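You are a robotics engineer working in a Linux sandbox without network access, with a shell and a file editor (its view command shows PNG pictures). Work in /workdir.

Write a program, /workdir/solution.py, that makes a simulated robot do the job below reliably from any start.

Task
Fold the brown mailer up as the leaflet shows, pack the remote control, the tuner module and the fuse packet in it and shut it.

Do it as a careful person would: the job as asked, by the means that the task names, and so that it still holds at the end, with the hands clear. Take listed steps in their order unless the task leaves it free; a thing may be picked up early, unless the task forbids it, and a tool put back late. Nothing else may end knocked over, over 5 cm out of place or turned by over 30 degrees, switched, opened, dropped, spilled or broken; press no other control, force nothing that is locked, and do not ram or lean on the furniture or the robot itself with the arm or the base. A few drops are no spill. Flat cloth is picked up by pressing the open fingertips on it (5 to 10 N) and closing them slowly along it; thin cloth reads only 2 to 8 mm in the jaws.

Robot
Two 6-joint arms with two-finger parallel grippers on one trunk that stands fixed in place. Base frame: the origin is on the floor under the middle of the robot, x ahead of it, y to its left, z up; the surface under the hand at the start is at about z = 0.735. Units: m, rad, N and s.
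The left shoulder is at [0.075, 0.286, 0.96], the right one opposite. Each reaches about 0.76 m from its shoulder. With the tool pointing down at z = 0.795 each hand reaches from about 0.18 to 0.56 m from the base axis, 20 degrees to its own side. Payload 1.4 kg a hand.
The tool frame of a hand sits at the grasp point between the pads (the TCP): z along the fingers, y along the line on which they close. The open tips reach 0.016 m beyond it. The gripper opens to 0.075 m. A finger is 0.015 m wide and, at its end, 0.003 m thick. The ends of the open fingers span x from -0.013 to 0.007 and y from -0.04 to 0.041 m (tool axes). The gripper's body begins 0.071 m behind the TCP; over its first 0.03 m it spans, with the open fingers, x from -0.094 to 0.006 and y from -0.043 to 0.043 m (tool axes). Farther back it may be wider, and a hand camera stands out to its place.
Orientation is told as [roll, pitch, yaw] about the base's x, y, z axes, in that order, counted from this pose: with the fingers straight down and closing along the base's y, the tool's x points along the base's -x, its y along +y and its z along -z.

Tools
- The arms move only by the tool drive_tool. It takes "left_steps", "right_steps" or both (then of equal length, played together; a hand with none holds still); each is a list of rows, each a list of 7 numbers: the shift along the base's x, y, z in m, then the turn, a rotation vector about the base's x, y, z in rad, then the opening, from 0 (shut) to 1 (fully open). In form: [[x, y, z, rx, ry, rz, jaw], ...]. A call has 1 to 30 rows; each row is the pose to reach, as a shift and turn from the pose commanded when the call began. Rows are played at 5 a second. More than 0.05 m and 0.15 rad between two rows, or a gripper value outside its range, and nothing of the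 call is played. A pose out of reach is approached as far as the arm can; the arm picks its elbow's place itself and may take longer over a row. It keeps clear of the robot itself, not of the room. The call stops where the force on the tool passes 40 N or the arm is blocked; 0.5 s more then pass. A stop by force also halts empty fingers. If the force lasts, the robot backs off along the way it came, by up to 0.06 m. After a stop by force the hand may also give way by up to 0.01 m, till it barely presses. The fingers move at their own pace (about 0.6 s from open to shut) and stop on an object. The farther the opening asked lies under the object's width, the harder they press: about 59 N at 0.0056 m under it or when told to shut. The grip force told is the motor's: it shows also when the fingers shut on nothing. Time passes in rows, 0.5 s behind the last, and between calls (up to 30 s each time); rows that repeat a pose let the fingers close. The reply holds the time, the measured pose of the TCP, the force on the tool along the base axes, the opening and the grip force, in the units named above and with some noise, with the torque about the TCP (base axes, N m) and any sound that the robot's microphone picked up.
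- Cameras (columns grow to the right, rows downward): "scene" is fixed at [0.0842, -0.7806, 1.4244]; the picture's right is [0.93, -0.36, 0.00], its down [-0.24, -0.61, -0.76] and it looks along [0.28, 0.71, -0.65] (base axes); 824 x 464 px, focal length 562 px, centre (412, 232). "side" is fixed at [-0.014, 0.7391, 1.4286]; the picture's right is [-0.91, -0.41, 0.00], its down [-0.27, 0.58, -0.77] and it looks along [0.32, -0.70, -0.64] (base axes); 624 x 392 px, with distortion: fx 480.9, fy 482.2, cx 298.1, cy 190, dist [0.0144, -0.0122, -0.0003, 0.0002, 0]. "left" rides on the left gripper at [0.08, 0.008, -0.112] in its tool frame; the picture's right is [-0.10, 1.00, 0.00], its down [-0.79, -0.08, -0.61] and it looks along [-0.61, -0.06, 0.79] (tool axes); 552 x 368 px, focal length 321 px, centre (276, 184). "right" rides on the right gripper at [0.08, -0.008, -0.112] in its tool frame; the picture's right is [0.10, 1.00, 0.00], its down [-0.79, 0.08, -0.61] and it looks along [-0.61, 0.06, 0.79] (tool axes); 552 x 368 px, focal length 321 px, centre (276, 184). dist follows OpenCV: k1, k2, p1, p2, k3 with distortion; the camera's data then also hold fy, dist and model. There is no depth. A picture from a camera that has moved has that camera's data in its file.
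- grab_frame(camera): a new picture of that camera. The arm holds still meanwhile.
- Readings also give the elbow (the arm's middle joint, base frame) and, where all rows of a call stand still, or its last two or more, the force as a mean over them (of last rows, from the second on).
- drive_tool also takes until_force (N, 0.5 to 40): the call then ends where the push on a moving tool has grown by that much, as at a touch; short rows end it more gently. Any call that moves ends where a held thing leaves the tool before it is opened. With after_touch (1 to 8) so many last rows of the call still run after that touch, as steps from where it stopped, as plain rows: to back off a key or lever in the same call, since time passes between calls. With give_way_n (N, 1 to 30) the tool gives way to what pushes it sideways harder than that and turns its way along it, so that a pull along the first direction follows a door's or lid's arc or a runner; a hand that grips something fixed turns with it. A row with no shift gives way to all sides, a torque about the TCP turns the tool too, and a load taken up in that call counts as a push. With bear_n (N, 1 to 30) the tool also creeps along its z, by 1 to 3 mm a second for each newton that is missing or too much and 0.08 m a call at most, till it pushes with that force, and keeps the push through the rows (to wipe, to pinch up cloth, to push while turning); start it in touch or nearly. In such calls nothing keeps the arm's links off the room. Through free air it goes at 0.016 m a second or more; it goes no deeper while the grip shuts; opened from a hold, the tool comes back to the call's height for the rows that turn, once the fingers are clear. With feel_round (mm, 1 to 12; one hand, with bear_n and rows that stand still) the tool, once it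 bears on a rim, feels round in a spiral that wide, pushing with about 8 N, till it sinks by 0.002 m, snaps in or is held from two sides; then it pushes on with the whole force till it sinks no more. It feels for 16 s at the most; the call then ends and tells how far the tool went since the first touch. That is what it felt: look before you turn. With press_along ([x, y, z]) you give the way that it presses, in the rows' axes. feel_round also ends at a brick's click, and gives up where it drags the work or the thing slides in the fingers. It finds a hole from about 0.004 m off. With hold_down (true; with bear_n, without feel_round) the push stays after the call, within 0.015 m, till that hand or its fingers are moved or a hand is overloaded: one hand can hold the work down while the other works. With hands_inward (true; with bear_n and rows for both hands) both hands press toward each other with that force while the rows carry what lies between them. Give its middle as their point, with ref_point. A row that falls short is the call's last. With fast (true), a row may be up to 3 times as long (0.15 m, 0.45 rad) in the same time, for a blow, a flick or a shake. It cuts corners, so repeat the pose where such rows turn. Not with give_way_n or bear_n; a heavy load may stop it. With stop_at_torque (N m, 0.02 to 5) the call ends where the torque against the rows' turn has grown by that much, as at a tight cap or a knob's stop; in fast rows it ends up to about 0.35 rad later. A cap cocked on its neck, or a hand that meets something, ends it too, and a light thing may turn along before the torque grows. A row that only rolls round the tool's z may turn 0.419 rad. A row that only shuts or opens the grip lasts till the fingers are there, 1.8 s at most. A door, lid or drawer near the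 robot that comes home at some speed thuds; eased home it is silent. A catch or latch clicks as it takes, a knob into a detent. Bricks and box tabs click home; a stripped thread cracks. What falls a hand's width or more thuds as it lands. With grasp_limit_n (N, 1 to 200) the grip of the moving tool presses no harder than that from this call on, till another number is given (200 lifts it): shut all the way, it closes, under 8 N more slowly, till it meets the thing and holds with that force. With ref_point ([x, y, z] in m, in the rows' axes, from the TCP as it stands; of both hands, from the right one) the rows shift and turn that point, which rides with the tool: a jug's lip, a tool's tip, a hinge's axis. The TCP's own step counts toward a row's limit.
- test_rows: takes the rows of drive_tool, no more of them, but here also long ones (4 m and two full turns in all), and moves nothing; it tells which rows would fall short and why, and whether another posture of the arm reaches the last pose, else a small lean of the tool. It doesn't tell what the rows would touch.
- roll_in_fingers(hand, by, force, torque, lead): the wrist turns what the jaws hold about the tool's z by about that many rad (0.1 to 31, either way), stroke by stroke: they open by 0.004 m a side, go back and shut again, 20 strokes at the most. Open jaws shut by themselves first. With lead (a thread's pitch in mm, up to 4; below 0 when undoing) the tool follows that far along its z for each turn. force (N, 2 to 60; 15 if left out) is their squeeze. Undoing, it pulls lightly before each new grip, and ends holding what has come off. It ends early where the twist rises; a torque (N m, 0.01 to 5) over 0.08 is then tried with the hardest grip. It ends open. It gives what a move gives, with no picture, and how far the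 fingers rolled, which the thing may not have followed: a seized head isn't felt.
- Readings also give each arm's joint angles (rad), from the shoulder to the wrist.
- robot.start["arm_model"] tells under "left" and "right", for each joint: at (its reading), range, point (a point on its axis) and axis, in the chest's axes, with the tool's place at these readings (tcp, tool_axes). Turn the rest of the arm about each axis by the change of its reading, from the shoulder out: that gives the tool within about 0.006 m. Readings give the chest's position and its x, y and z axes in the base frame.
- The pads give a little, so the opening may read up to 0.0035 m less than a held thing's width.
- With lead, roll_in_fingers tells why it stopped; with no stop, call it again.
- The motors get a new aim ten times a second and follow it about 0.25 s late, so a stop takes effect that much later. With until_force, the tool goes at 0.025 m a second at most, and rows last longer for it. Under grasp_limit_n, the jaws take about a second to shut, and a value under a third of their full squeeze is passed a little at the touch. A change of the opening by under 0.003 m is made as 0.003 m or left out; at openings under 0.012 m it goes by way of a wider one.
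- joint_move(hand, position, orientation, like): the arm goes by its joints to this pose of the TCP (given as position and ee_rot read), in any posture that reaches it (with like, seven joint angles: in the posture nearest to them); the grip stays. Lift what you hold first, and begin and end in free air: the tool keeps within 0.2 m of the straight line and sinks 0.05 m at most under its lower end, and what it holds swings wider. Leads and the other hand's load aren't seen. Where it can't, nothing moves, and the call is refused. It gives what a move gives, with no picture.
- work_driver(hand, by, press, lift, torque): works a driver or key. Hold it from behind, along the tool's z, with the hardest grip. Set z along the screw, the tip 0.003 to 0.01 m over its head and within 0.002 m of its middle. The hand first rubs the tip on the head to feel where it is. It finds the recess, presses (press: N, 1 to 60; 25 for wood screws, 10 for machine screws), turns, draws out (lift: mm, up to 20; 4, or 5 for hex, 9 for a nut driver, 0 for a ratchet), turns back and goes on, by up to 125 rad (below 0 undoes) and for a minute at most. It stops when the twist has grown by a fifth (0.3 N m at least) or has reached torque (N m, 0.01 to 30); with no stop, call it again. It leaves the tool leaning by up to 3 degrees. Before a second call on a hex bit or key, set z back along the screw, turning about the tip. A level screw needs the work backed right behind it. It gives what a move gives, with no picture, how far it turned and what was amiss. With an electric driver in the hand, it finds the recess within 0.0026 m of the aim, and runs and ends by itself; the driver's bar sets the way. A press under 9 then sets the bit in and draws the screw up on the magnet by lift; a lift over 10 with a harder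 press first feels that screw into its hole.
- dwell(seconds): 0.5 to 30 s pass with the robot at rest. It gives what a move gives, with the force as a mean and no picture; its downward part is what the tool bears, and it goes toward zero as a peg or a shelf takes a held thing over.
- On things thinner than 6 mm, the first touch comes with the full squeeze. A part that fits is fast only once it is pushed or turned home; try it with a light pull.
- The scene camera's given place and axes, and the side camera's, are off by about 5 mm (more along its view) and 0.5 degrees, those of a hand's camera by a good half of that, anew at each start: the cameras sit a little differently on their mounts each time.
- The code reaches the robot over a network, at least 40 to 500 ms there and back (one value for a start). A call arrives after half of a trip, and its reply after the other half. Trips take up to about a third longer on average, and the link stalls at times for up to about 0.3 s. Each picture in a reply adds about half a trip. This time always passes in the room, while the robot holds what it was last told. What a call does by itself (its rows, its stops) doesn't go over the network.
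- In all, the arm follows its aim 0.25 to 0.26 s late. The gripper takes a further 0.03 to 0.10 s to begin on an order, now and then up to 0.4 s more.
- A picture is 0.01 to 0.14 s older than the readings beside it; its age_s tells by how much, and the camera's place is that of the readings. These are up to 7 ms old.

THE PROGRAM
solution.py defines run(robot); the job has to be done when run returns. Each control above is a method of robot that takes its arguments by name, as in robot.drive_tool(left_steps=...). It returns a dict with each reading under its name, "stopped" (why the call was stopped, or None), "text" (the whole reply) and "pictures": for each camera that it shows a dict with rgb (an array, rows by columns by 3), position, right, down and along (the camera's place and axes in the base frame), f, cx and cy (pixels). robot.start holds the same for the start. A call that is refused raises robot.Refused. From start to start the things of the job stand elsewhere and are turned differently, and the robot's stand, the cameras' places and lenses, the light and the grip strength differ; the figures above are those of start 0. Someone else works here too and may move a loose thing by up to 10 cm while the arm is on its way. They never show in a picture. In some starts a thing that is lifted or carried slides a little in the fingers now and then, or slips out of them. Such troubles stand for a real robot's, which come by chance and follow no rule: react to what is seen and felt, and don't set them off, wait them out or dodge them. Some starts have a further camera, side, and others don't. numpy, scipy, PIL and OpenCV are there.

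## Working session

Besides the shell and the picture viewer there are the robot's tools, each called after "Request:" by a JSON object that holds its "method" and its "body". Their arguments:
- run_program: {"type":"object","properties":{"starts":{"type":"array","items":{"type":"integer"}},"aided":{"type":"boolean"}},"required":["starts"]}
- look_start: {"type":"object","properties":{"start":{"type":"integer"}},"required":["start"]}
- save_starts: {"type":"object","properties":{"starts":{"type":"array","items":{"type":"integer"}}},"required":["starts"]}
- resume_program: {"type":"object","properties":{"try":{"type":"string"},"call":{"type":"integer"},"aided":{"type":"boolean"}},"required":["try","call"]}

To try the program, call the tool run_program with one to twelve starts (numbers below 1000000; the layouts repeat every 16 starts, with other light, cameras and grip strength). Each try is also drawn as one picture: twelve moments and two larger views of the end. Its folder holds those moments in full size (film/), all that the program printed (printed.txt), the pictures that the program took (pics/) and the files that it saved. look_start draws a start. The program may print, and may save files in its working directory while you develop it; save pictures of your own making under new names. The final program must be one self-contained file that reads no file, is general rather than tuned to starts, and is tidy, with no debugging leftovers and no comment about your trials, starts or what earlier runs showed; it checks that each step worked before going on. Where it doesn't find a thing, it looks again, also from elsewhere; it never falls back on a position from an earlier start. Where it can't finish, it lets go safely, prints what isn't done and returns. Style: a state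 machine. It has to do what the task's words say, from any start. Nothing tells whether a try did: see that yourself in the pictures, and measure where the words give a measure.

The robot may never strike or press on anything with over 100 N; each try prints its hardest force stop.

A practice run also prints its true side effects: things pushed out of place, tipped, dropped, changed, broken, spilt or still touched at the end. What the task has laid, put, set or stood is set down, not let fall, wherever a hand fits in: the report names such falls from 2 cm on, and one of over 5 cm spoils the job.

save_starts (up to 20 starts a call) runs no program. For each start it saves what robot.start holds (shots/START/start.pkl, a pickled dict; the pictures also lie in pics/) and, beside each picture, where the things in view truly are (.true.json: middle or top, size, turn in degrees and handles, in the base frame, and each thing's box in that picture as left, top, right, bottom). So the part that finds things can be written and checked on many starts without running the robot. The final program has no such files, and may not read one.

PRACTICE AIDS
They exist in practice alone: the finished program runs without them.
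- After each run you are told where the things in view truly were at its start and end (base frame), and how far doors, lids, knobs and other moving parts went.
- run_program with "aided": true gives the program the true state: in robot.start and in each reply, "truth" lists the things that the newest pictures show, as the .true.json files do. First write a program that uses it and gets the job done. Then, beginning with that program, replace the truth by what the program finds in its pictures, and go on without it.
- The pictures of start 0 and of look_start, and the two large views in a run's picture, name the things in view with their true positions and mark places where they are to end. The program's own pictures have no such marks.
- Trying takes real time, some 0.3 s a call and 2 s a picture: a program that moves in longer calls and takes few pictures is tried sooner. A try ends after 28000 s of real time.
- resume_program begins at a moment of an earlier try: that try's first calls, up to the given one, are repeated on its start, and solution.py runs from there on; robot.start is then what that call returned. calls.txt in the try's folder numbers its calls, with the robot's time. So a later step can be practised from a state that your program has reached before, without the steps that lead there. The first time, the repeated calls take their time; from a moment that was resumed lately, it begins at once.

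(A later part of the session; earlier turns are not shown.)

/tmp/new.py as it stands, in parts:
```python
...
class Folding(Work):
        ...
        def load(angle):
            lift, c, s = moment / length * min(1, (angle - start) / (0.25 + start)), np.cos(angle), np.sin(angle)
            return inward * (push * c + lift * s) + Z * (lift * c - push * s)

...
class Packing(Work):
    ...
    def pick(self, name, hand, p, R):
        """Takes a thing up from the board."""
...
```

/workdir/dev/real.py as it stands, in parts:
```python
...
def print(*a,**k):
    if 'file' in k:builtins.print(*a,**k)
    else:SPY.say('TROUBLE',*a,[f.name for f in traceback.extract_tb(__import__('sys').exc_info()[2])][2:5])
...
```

View /workdir/runs/048_start409/film.png

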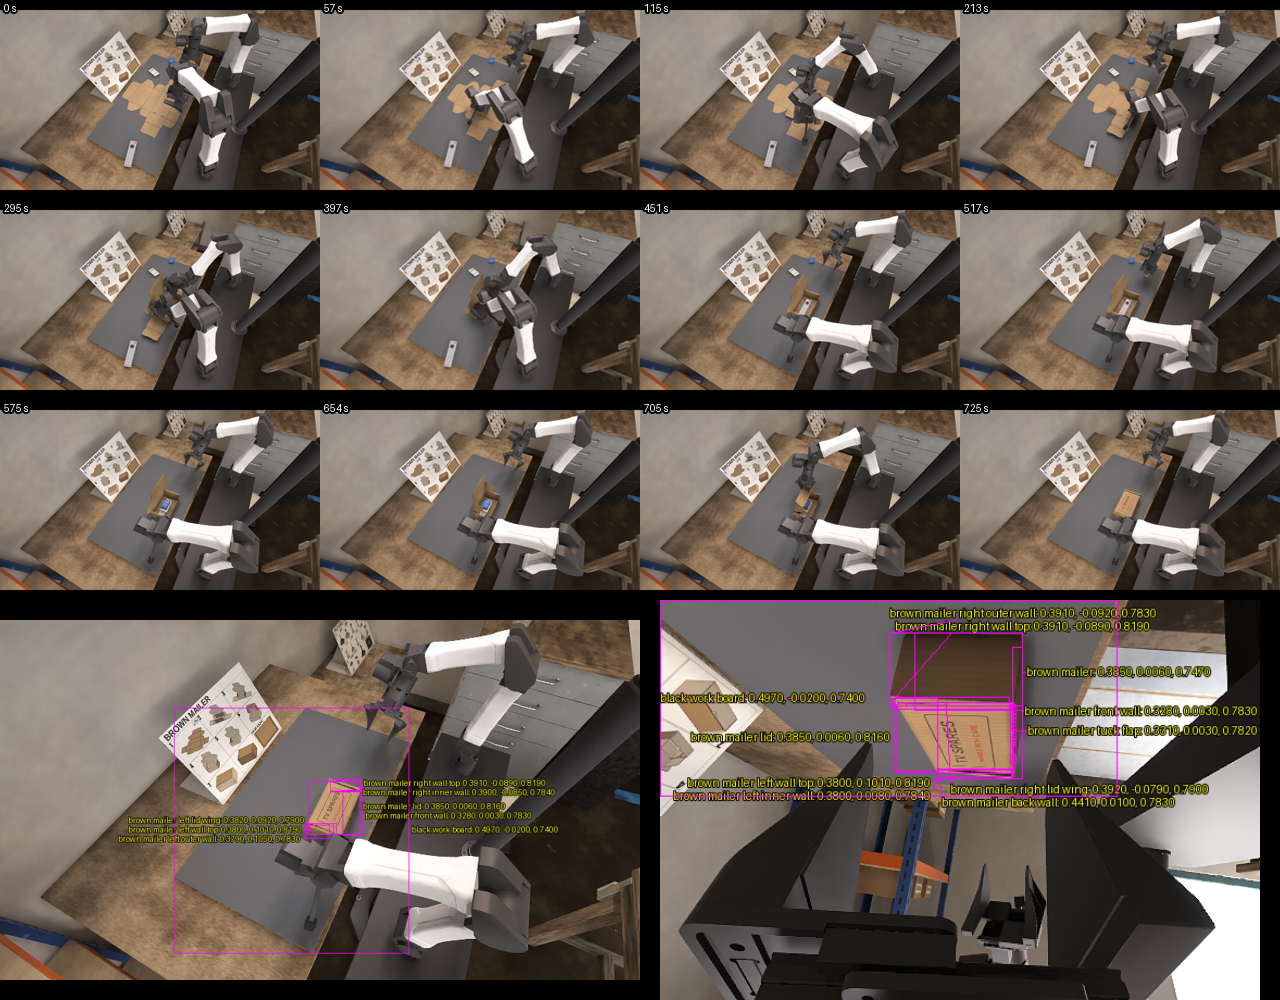

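```bash
cd /workdir && python3 - <<'E'
import glob,cv2,json,numpy as np,os
tiles=[]
def crop(f,P,half):
    im=cv2.imread(f);c=json.load(open(f[:-4]+'.json'));d=np.array(P)-c['position'];z=d@c['along']
    u,v=c['cx']+c['f']*(d@c['right'])/z,c['cy']+c['f']*(d@c['down'])/z;h=c['f']*half/z
    im=cv2.resize(cv2.getRectSubPix(im,(int(2*h),int(2*h)),(u,v)),(210,210),interpolation=cv2.INTER_CUBIC)
    return np.clip(im*(225/np.percentile(im,98)),0,255).astype(np.uint8)
for s in range(400,412):
    d=f'runs/048_start{s}/pics/';F=sorted(glob.glob(d+'*.png'));num=lambda f:int(os.path.basename(f).split('_')[0])
    S=[f for f in F if 'scene' in f];k=num(S[-8])
    for cam in('left','right'):
        f=max(f for f in F if cam in os.path.basename(f) and num(f)<=k);t=crop(f,[.405,0,.80],.1);cv2.putText(t,f'{s} {cam}',(3,14),0,.5,(0,255,255),1);tiles.append(t)
cv2.imwrite('contents048.png',np.vstack([np.hstack(tiles[i:i+6]) for i in range(0,24,6)]))
rows=[]
for s in (402,409):
    d=f'runs/048_start{s}/pics/';F=sorted(glob.glob(d+'*.png'));N={num(f) for f in F}
    close=[f for f in F if 'right' in os.path.basename(f) and num(f)>200 and num(f)-1 not in N and num(f)+1 not in N]
    S=[f for f in F if 'scene' in f];pick=[max(f for f in S if f<close[0]),close[0],max(f for f in S if f<close[1]),close[1]];print([os.path.basename(f) for f in F if pick[0]<=f<=pick[3]])
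    row=[]
    for f in pick:
        im=cv2.resize(cv2.imread(f),(380,230),interpolation=cv2.INTER_AREA);im=np.clip(im*(225/np.percentile(im,98)),0,255).astype(np.uint8);cv2.putText(im,f'{s} {os.path.basename(f)}',(3,14),0,.5,(0,255,255),1);row.append(im)
    rows.append(np.hstack(row))
cv2.imwrite('repicks048.png',np.vstack(rows))
E
```

```text
['274_scene.png', '275_side.png', '279_right.png', '291_left.png', '292_right.png', '293_scene.png', '294_side.png', '295_left.png', '296_right.png', '297_scene.png', '298_side.png', '302_right.png']
['251_scene.png', '252_side.png', '256_right.png', '264_left.png', '265_right.png', '266_scene.png', '267_side.png', '268_left.png', '269_right.png', '270_scene.png', '271_side.png', '273_left.png', '274_right.png', '275_scene.png', '276_side.png', '278_left.png', '279_right.png', '280_scene.png', '281_side.png', '285_right.png']
```

View /workdir/contents048.png

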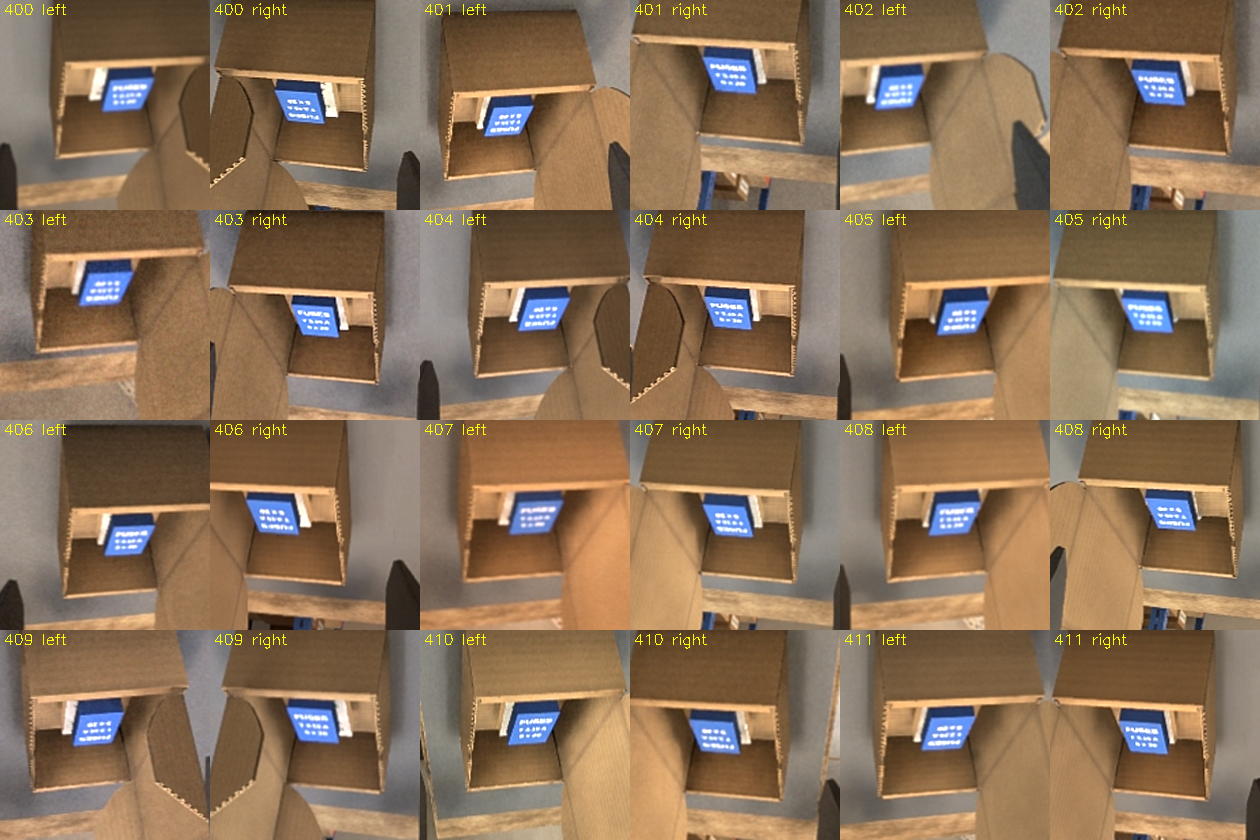

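View /workdir/repicks048.png

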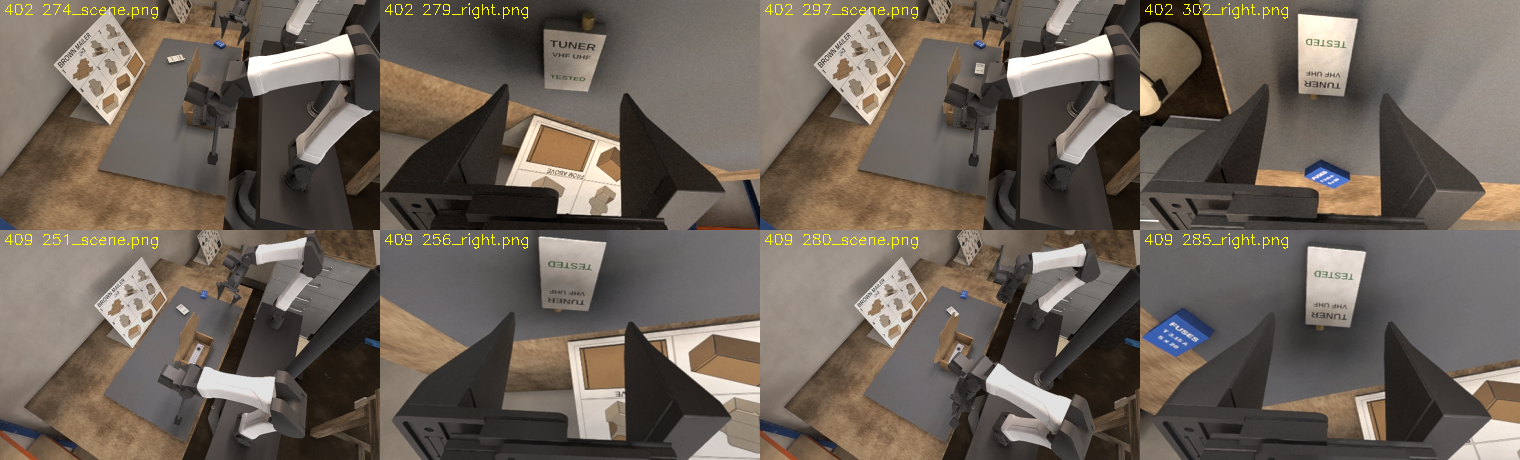

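Request:
{"method": "run_program", "body": {"starts": [412,413,414,415]}}

```text
start 412: the program ran to its end; ended at 605 s after 337 calls; force stops 0; side effects: none; picture: runs/049_start412/film.png
truly, at the start (base frame, m): brown mailer middle [0.367, -0.02, 0.747], turned -90.0 degrees; remote control middle [0.41, 0.402, 0.754], turned 123.0 degrees; brown mailer inside top [0.371, -0.02, 0.749], turned -90.0 degrees; tuner module middle [0.517, -0.24, 0.754], turned 100.0 degrees; fuse packet middle [0.377, -0.439, 0.754], turned -29.0 degrees; brown mailer right wall top middle [0.367, -0.193, 0.747], turned to -0.0 degrees (shut 90.0, open 0.0); brown mailer right inner wall middle [0.367, -0.231, 0.747], turned to -0.0 degrees (shut 90.0, open 0.0); brown mailer right outer wall middle [0.367, -0.154, 0.747], turned to 0.0 degrees (shut 90.0, open 0.0); brown mailer right front ear middle [0.276, -0.14, 0.747], turned to -0.0 degrees (shut 90.0, open 0.0); brown mailer left front ear middle [0.276, 0.1, 0.747], turned to -0.0 degrees (shut 90.0, open 0.0); brown mailer right back ear middle [0.458, -0.14, 0.747], turned to 0.0 degrees (shut 90.0, open 0.0); brown mailer front wall middle [0.275, -0.02, 0.747], turned to 0.0 degrees (shut 90.0, open 0.0); brown mailer left outer wall middle [0.367, 0.114, 0.747], turned to 0.0 degrees (shut 90.0, open 0.0); brown mailer left wall top middle [0.367, 0.153, 0.747], turned to -0.0 degrees (shut 90.0, open 0.0); brown mailer left inner wall middle [0.367, 0.191, 0.747], turned to -0.0 degrees (shut 90.0, open 0.0); brown mailer left back ear middle [0.458, 0.1, 0.747], turned to 0.0 degrees (shut 90.0, open 0.0)
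truly, at the end (base frame, m): brown mailer middle [0.392, 0.003, 0.747], turned -90.0 degrees; brown mailer right wall top middle [0.391, -0.092, 0.819], turned to 89.4 degrees (shut 90.0, open 0.0); brown mailer left wall top middle [0.392, 0.098, 0.819], turned to 88.3 degrees (shut 90.0, open 0.0); brown mailer right outer wall middle [0.391, -0.096, 0.783], turned to 89.6 degrees (shut 90.0, open 0.0); brown mailer left outer wall middle [0.392, 0.101, 0.783], turned to 89.6 degrees (shut 90.0, open 0.0); brown mailer right inner wall middle [0.391, -0.088, 0.784], turned to 90.0 degrees (shut 90.0, open 0.0); brown mailer left inner wall middle [0.392, 0.094, 0.784], turned to 91.1 degrees (shut 90.0, open 0.0); brown mailer left lid wing middle [0.394, 0.088, 0.79], turned to 93.3 degrees (shut 90.0, open 0.0); brown mailer lid middle [0.392, 0.003, 0.816], turned to 91.3 degrees (shut 90.0, open 0.0); brown mailer front wall middle [0.335, 0.003, 0.783], turned to 89.3 degrees (shut 90.0, open 0.0); brown mailer back wall middle [0.447, 0.003, 0.783], turned to 91.1 degrees (shut 90.0, open 0.0); black work board middle [0.447, -0.02, 0.74], turned -90.0 degrees
truly, parts that move: brown mailer right wall top turns from 90 (shut) to 0 (open) degrees: -0 at the start, -0 to 91.4 on the way, 89.4 at the end; brown mailer right inner wall turns from 90 (shut) to 0 (open) degrees: -0 at the start, -0 to 124.3 on the way, 90 at the end; brown mailer right outer wall turns from 90 (shut) to 0 (open) degrees: 0 at the start, 0 to 90.4 on the way, 89.6 at the end; brown mailer right front ear turns from 90 (shut) to 0 (open) degrees: -0 at the start, -1.1 to 172 on the way, 89.5 at the end; brown mailer left front ear turns from 90 (shut) to 0 (open) degrees: -0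 at the start, -1.1 to 172 on the way, 89.5 at the end; brown mailer right back ear turns from 90 (shut) to 0 (open) degrees: 0 at the start, 0 to 172 on the way, 89.5 at the end; brown mailer front wall turns from 90 (shut) to 0 (open) degrees: 0 at the start, 0 to 134.4 on the way, 89.3 at the end; brown mailer left outer wall turns from 90 (shut) to 0 (open) degrees: 0 at the start, 0 to 90.4 on the way, 89.6 at the end

start 413: the program ran to its end; ended at 554 s after 322 calls; force stops 0; side effects: none; picture: runs/049_start413/film.png
truly, at the start (base frame, m): brown mailer middle [0.361, -0.002, 0.747], turned -91.0 degrees; remote control middle [0.435, 0.416, 0.754], turned -142.0 degrees; brown mailer inside top [0.365, -0.002, 0.749], turned -91.0 degrees; tuner module middle [0.471, -0.368, 0.754], turned 106.0 degrees; fuse packet middle [0.304, -0.357, 0.754], turned 150.0 degrees; brown mailer right inner wall middle [0.359, -0.214, 0.747], turned to -0.0 degrees (shut 90.0, open 0.0); brown mailer left front ear middle [0.272, 0.119, 0.747], turned to -0.0 degrees (shut 90.0, open 0.0); brown mailer left outer wall middle [0.362, 0.132, 0.747], turned to 0.0 degrees (shut 90.0, open 0.0); brown mailer right wall top middle [0.359, -0.175, 0.747], turned to -0.0 degrees (shut 90.0, open 0.0); brown mailer left wall top middle [0.363, 0.17, 0.747], turned to -0.0 degrees (shut 90.0, open 0.0); brown mailer right outer wall middle [0.359, -0.136, 0.747], turned to 0.0 degrees (shut 90.0, open 0.0); brown mailer left inner wall middle [0.363, 0.209, 0.747], turned to -0.0 degrees (shut 90.0, open 0.0); brown mailer right front ear middle [0.269, -0.122, 0.747], turned to -0.0 degrees (shut 90.0, open 0.0); brown mailer front wall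 middle [0.269, -0.001, 0.747], turned to 0.0 degrees (shut 90.0, open 0.0); brown mailer left back ear middle [0.453, 0.117, 0.747], turned to 0.0 degrees (shut 90.0, open 0.0); brown mailer right back ear middle [0.45, -0.124, 0.747], turned to 0.0 degrees (shut 90.0, open 0.0)
truly, at the end (base frame, m): brown mailer middle [0.397, -0.001, 0.747], turned -90.0 degrees; brown mailer right wall top middle [0.397, -0.097, 0.819], turned to 89.8 degrees (shut 90.0, open 0.0); brown mailer left wall top middle [0.398, 0.094, 0.819], turned to 88.1 degrees (shut 90.0, open 0.0); brown mailer right outer wall middle [0.397, -0.1, 0.783], turned to 89.6 degrees (shut 90.0, open 0.0); brown mailer left outer wall middle [0.398, 0.097, 0.783], turned to 89.6 degrees (shut 90.0, open 0.0); brown mailer right lid wing middle [0.398, -0.088, 0.79], turned to 91.5 degrees (shut 90.0, open 0.0); brown mailer right inner wall middle [0.397, -0.093, 0.784], turned to 89.6 degrees (shut 90.0, open 0.0); brown mailer left inner wall middle [0.398, 0.09, 0.784], turned to 91.3 degrees (shut 90.0, open 0.0); brown mailer lid middle [0.397, -0.001, 0.816], turned to 91.3 degrees (shut 90.0, open 0.0); brown mailer front wall middle [0.34, -0.001, 0.783], turned to 89.3 degrees (shut 90.0, open 0.0); brown mailer back wall middle [0.453, -0.002, 0.783], turned to 91.1 degrees (shut 90.0, open 0.0); black work board middle [0.441, -0.003, 0.74], turned -91.0 degrees
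truly, parts that move: brown mailer right inner wall turns from 90 (shut) to 0 (open) degrees: -0 at the start, -0 to 123.7 on the way, 89.6 at the end; brown mailer left front ear turns from 90 (shut) to 0 (open) degrees: -0 at the start, -1.2 to 172 on the way, 89.5 at the end; brown mailer left outer wall turns from 90 (shut) to 0 (open) degrees: 0 at the start, -0.3 to 90.4 on the way, 89.6 at the end; brown mailer right wall top turns from 90 (shut) to 0 (open) degrees: -0 at the start, -0 to 91.6 on the way, 89.8 at the end; brown mailer left wall top turns from 90 (shut) to 0 (open) degrees: -0 at the start, -0 to 89.3 on the way, 88.1 at the end; brown mailer right outer wall turns from 90 (shut) to 0 (open) degrees: 0 at the start, 0 to 90.4 on the way, 89.6 at the end; brown mailer left inner wall turns from 90 (shut) to 0 (open) degrees: -0 at the start, -0 to 124.3 on the way, 91.3 at the end; brown mailer right front ear turns from 90 (shut) to 0 (open) degrees: -0 at the start, -1.2 to 172 on the way, 89.5 at the end

start 414: the program ran to its end; ended at 554 s after 323 calls; force stops 0; side effects: none; picture: runs/049_start414/film.png
truly, at the start (base frame, m): brown mailer middle [0.367, -0.07, 0.747], turned -90.0 degrees; remote control middle [0.37, 0.34, 0.754], turned 83.0 degrees; brown mailer inside top [0.371, -0.07, 0.749], turned -90.0 degrees; tuner module middle [0.579, -0.333, 0.754], turned -142.0 degrees; fuse packet middle [0.45, -0.409, 0.754], turned -147.0 degrees; brown mailer left outer wall middle [0.367, 0.064, 0.747], turned to 0.0 degrees (shut 90.0, open 0.0); brown mailer left wall top middle [0.367, 0.103, 0.747], turned to -0.0 degrees (shut 90.0, open 0.0); brown mailer left front ear middle [0.276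, 0.05, 0.747], turned to -0.0 degrees (shut 90.0, open 0.0); brown mailer left inner wall middle [0.367, 0.141, 0.747], turned to -0.0 degrees (shut 90.0, open 0.0); brown mailer left back ear middle [0.458, 0.05, 0.747], turned to 0.0 degrees (shut 90.0, open 0.0); brown mailer front wall middle [0.275, -0.07, 0.747], turned to 0.0 degrees (shut 90.0, open 0.0); brown mailer right wall top middle [0.367, -0.243, 0.747], turned to -0.0 degrees (shut 90.0, open 0.0); brown mailer right front ear middle [0.276, -0.19, 0.747], turned to -0.0 degrees (shut 90.0, open 0.0); brown mailer right inner wall middle [0.367, -0.281, 0.747], turned to -0.0 degrees (shut 90.0, open 0.0); brown mailer right outer wall middle [0.367, -0.204, 0.747], turned to 0.0 degrees (shut 90.0, open 0.0); black work board middle [0.447, -0.07, 0.74], turned -90.0 degrees
truly, at the end (base frame, m): brown mailer middle [0.394, -0.03, 0.747], turned -88.0 degrees; brown mailer right wall top middle [0.397, -0.125, 0.819], turned to 89.4 degrees (shut 90.0, open 0.0); brown mailer left wall top middle [0.392, 0.065, 0.819], turned to 88.7 degrees (shut 90.0, open 0.0); brown mailer right outer wall middle [0.397, -0.129, 0.783], turned to 89.6 degrees (shut 90.0, open 0.0); brown mailer left outer wall middle [0.392, 0.068, 0.783], turned to 89.6 degrees (shut 90.0, open 0.0); brown mailer right lid wing middle [0.398, -0.116, 0.79], turned to 92.2 degrees (shut 90.0, open 0.0); brown mailer right inner wall middle [0.397, -0.122, 0.784], turned to 90.0 degrees (shut 90.0, open 0.0); brown mailer left inner wall middle [0.392, 0.061, 0.784], turned to 90.7 degrees (shut 90.0, open 0.0); brown mailer lid middle [0.395, -0.03, 0.816], turned to 91.3 degrees (shut 90.0, open 0.0); brown mailer front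 wall middle [0.337, -0.032, 0.783], turned to 89.3 degrees (shut 90.0, open 0.0); black work board middle [0.447, -0.07, 0.74], turned -90.0 degrees; brown mailer back wall middle [0.45, -0.029, 0.783], turned to 91.1 degrees (shut 90.0, open 0.0)
truly, parts that move: brown mailer left outer wall turns from 90 (shut) to 0 (open) degrees: 0 at the start, 0 to 90.4 on the way, 89.6 at the end; brown mailer left wall top turns from 90 (shut) to 0 (open) degrees: -0 at the start, -0 to 89.9 on the way, 88.7 at the end; brown mailer left front ear turns from 90 (shut) to 0 (open) degrees: -0 at the start, -1.1 to 172 on the way, 89.5 at the end; brown mailer left inner wall turns from 90 (shut) to 0 (open) degrees: -0 at the start, -0 to 123.5 on the way, 90.7 at the end; brown mailer left back ear turns from 90 (shut) to 0 (open) degrees: 0 at the start, 0 to 172 on the way, 89.5 at the end; brown mailer front wall turns from 90 (shut) to 0 (open) degrees: 0 at the start, 0 to 134.1 on the way, 89.3 at the end; brown mailer right wall top turns from 90 (shut) to 0 (open) degrees: -0 at the start, -0 to 90.9 on the way, 89.4 at the end; brown mailer right front ear turns from 90 (shut) to 0 (open) degrees: -0 at the start, -1.1 to 172 on the way, 89.5 at the end

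start 415: the program ran to its end; ended at 698 s after 333 calls; force stops 0; side effects: none; picture: runs/049_start415/film.png
truly, at the start (base frame, m): brown mailer middle [0.412, 0.04, 0.747], turned -89.0 degrees; remote control middle [0.466, 0.417, 0.754], turned 109.0 degrees; brown mailer inside top [0.416, 0.04, 0.749], turned -89.0 degrees; tuner module middle [0.615, -0.301, 0.754], turned -157.0 degrees; fuse packet middle [0.444, -0.306, 0.754], turned -99.0 degrees; brown mailer front wall middle [0.32, 0.039, 0.747], turned to 0.0 degrees (shut 90.0, open 0.0); brown mailer left front ear middle [0.32, 0.159, 0.747], turned to -0.0 degrees (shut 90.0, open 0.0); brown mailer left outer wall middle [0.41, 0.174, 0.747], turned to 0.0 degrees (shut 90.0, open 0.0); brown mailer left wall top middle [0.41, 0.213, 0.747], turned to -0.0 degrees (shut 90.0, open 0.0); brown mailer right front ear middle [0.322, -0.081, 0.747], turned to -0.0 degrees (shut 90.0, open 0.0); brown mailer left inner wall middle [0.409, 0.251, 0.747], turned to -0.0 degrees (shut 90.0, open 0.0); black work board middle [0.492, 0.041, 0.74], turned -89.0 degrees; brown mailer left back ear middle [0.501, 0.161, 0.747], turned to 0.0 degrees (shut 90.0, open 0.0); brown mailer back wall middle [0.504, 0.041, 0.747], turned to -0.0 degrees (shut 90.0, open 0.0); brown mailer right outer wall middle [0.413, -0.094, 0.747], turned to 0.0 degrees (shut 90.0, open 0.0); brown mailer right wall top middle [0.413, -0.133, 0.747], turned to -0.0 degrees (shut 90.0, open 0.0)
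truly, at the end (base frame, m): brown mailer middle [0.405, -0.001, 0.747], turned -92.0 degrees; brown mailer left wall top middle [0.409, 0.094, 0.819], turned to 89.7 degrees (shut 90.0, open 0.0); brown mailer right wall top middle [0.401, -0.096, 0.819], turned to 89.3 degrees (shut 90.0, open 0.0); brown mailer left outer wall middle [0.409, 0.097, 0.783], turned to 89.6 degrees (shut 90.0, open 0.0); brown mailer right outer wall middle [0.401, -0.099, 0.783], turned to 89.6 degrees (shut 90.0, open 0.0); brown mailer left inner wall middle [0.409, 0.09, 0.784], turned to 89.7 degrees (shut 90.0, open 0.0); brown mailer left lid wing middle [0.41, 0.084, 0.79], turned to 93.6 degrees (shut 90.0, open 0.0); brown mailer right inner wall middle [0.401, -0.092, 0.784], turned to 90.1 degrees (shut 90.0, open 0.0); brown mailer right lid wing middle [0.403, -0.086, 0.79], turned to 94.1 degrees (shut 90.0, open 0.0); brown mailer lid middle [0.405, -0.001, 0.816], turned to 91.3 degrees (shut 90.0, open 0.0); brown mailer front wall middle [0.348, 0.001, 0.783], turned to 89.3 degrees (shut 90.0, open 0.0); brown mailer back wall middle [0.461, -0.003, 0.783], turned to 91.1 degrees (shut 90.0, open 0.0); black work board middle [0.492, 0.04, 0.74], turned -89.0 degrees
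truly, parts that move: brown mailer front wall turns from 90 (shut) to 0 (open) degrees: 0 at the start, 0 to 135.1 on the way, 89.3 at the end; brown mailer left front ear turns from 90 (shut) to 0 (open) degrees: -0 at the start, -1.2 to 172 on the way, 89.5 at the end; brown mailer left outer wall turns from 90 (shut) to 0 (open) degrees: 0 at the start, 0 to 90.4 on the way, 89.6 at the end; brown mailer left wall top turns from 90 (shut) to 0 (open) degrees: -0 at the start, -0 to 91.5 on the way, 89.7 at the end; brown mailer right front ear turns from 90 (shut) to 0 (open) degrees: -0 at the start, -1.2 to 172 on the way, 89.5 at the end; brown mailer left inner wall turns from 90 (shut) to 0 (open) degrees: -0 at the start, -0 to 123.3 on the way, 89.7 at the end; brown mailer left back ear turns from 90 (shut) to 0 (open) degrees: 0 at the start, 0 to 172 on the way, 89.5 at the end; brown mailer back wall turns from 90 (shut) to 0 (open) degrees: -0 at the start, -0.2 to 91.1 on the way, 91.1 at the end
```

```bash
cd /workdir; md5sum solution.py; cat runs/04[89]_start*/printed.txt; python3 - <<'E'
import glob,cv2,json,numpy as np,os
def crop(f,P,hw,hh,size):
    im=cv2.imread(f);c=json.load(open(f[:-4]+'.json'));d=np.array(P)-c['position'];z=d@c['along']
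    u,v=c['cx']+c['f']*(d@c['right'])/z,c['cy']+c['f']*(d@c['down'])/z;k=2*c['f']/z
    im=cv2.resize(cv2.getRectSubPix(im,(int(k*hw),int(k*hh)),(u,v)),size,interpolation=cv2.INTER_AREA)
    return np.clip(im*(225/np.percentile(im,98)),0,255).astype(np.uint8)
num=lambda f:int(os.path.basename(f).split('_')[0]);T=[];C=[]
for s in range(400,416):
    F=sorted(glob.glob(f'runs/04[89]_start{s}/pics/*.png'));S=[f for f in F if 'scene' in f]
    t=crop(S[-1],[.45,0,.75],.52,.36,(320,220));cv2.putText(t,str(s),(3,14),0,.5,(0,255,255),1);T.append(t)
    if s>411:
        for cam in('left','right'):
            t=crop(max(f for f in F if cam in os.path.basename(f) and num(f)<=num(S[-8])),[.405,0,.8],.1,.1,(160,160));cv2.putText(t,str(s),(3,14),0,.5,(0,255,255),1);C.append(t)
cv2.imwrite('ends049.png',np.vstack([np.hstack(T[i:i+4]) for i in range(0,16,4)]+[np.hstack(C)]))
E
```

```text
a2e4fee10b6f2fd68469f9c1526c10e3  solution.py
packing the three things: the tuner module is not squarely in the jaws
packing the three things: the tuner module is not squarely in the jaws
```

View /workdir/ends049.png

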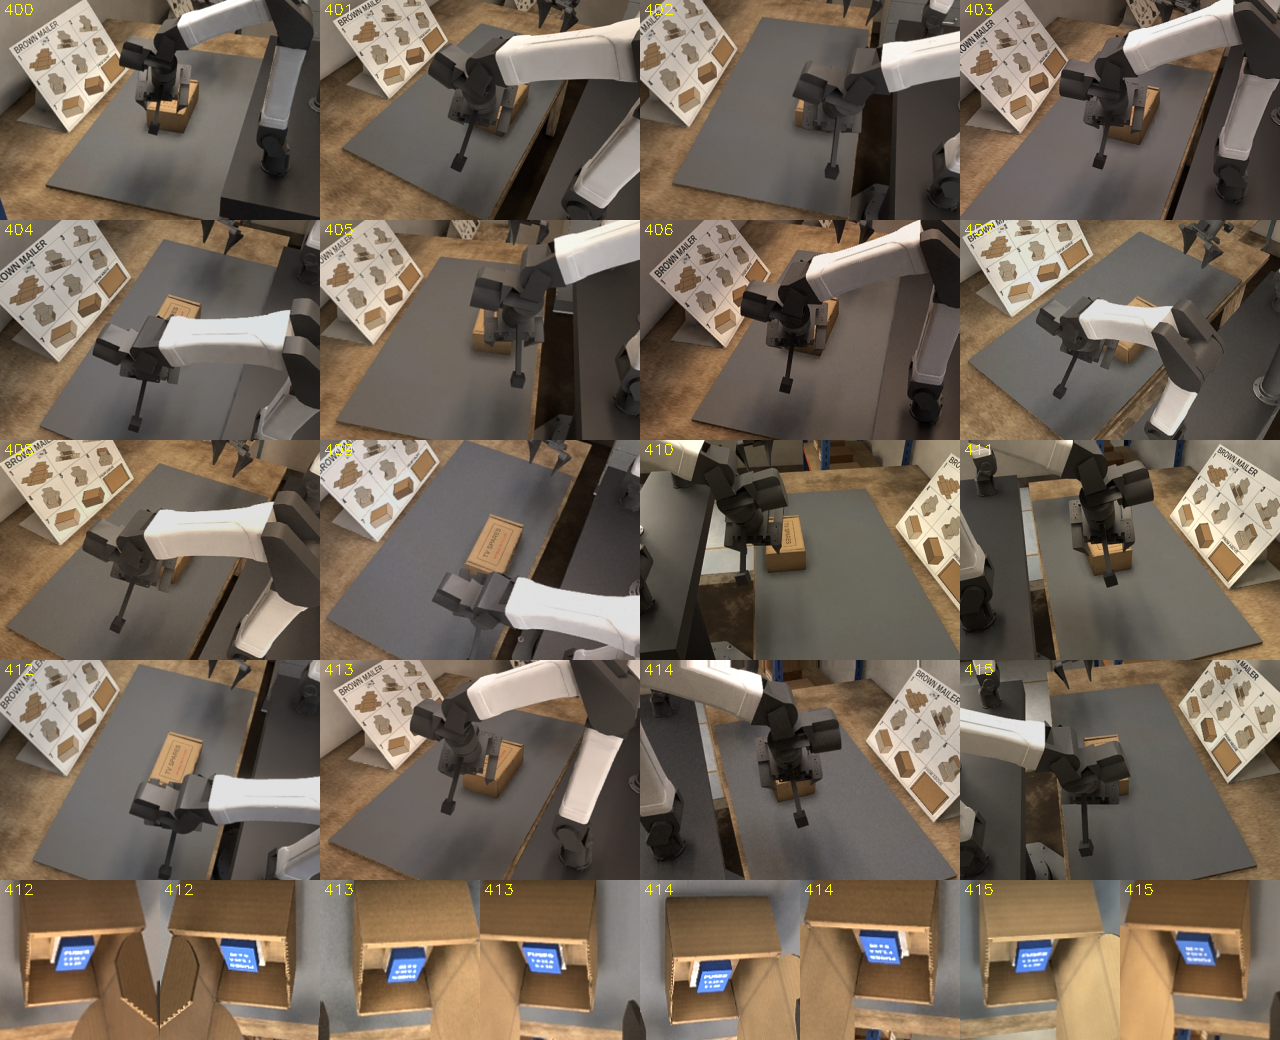

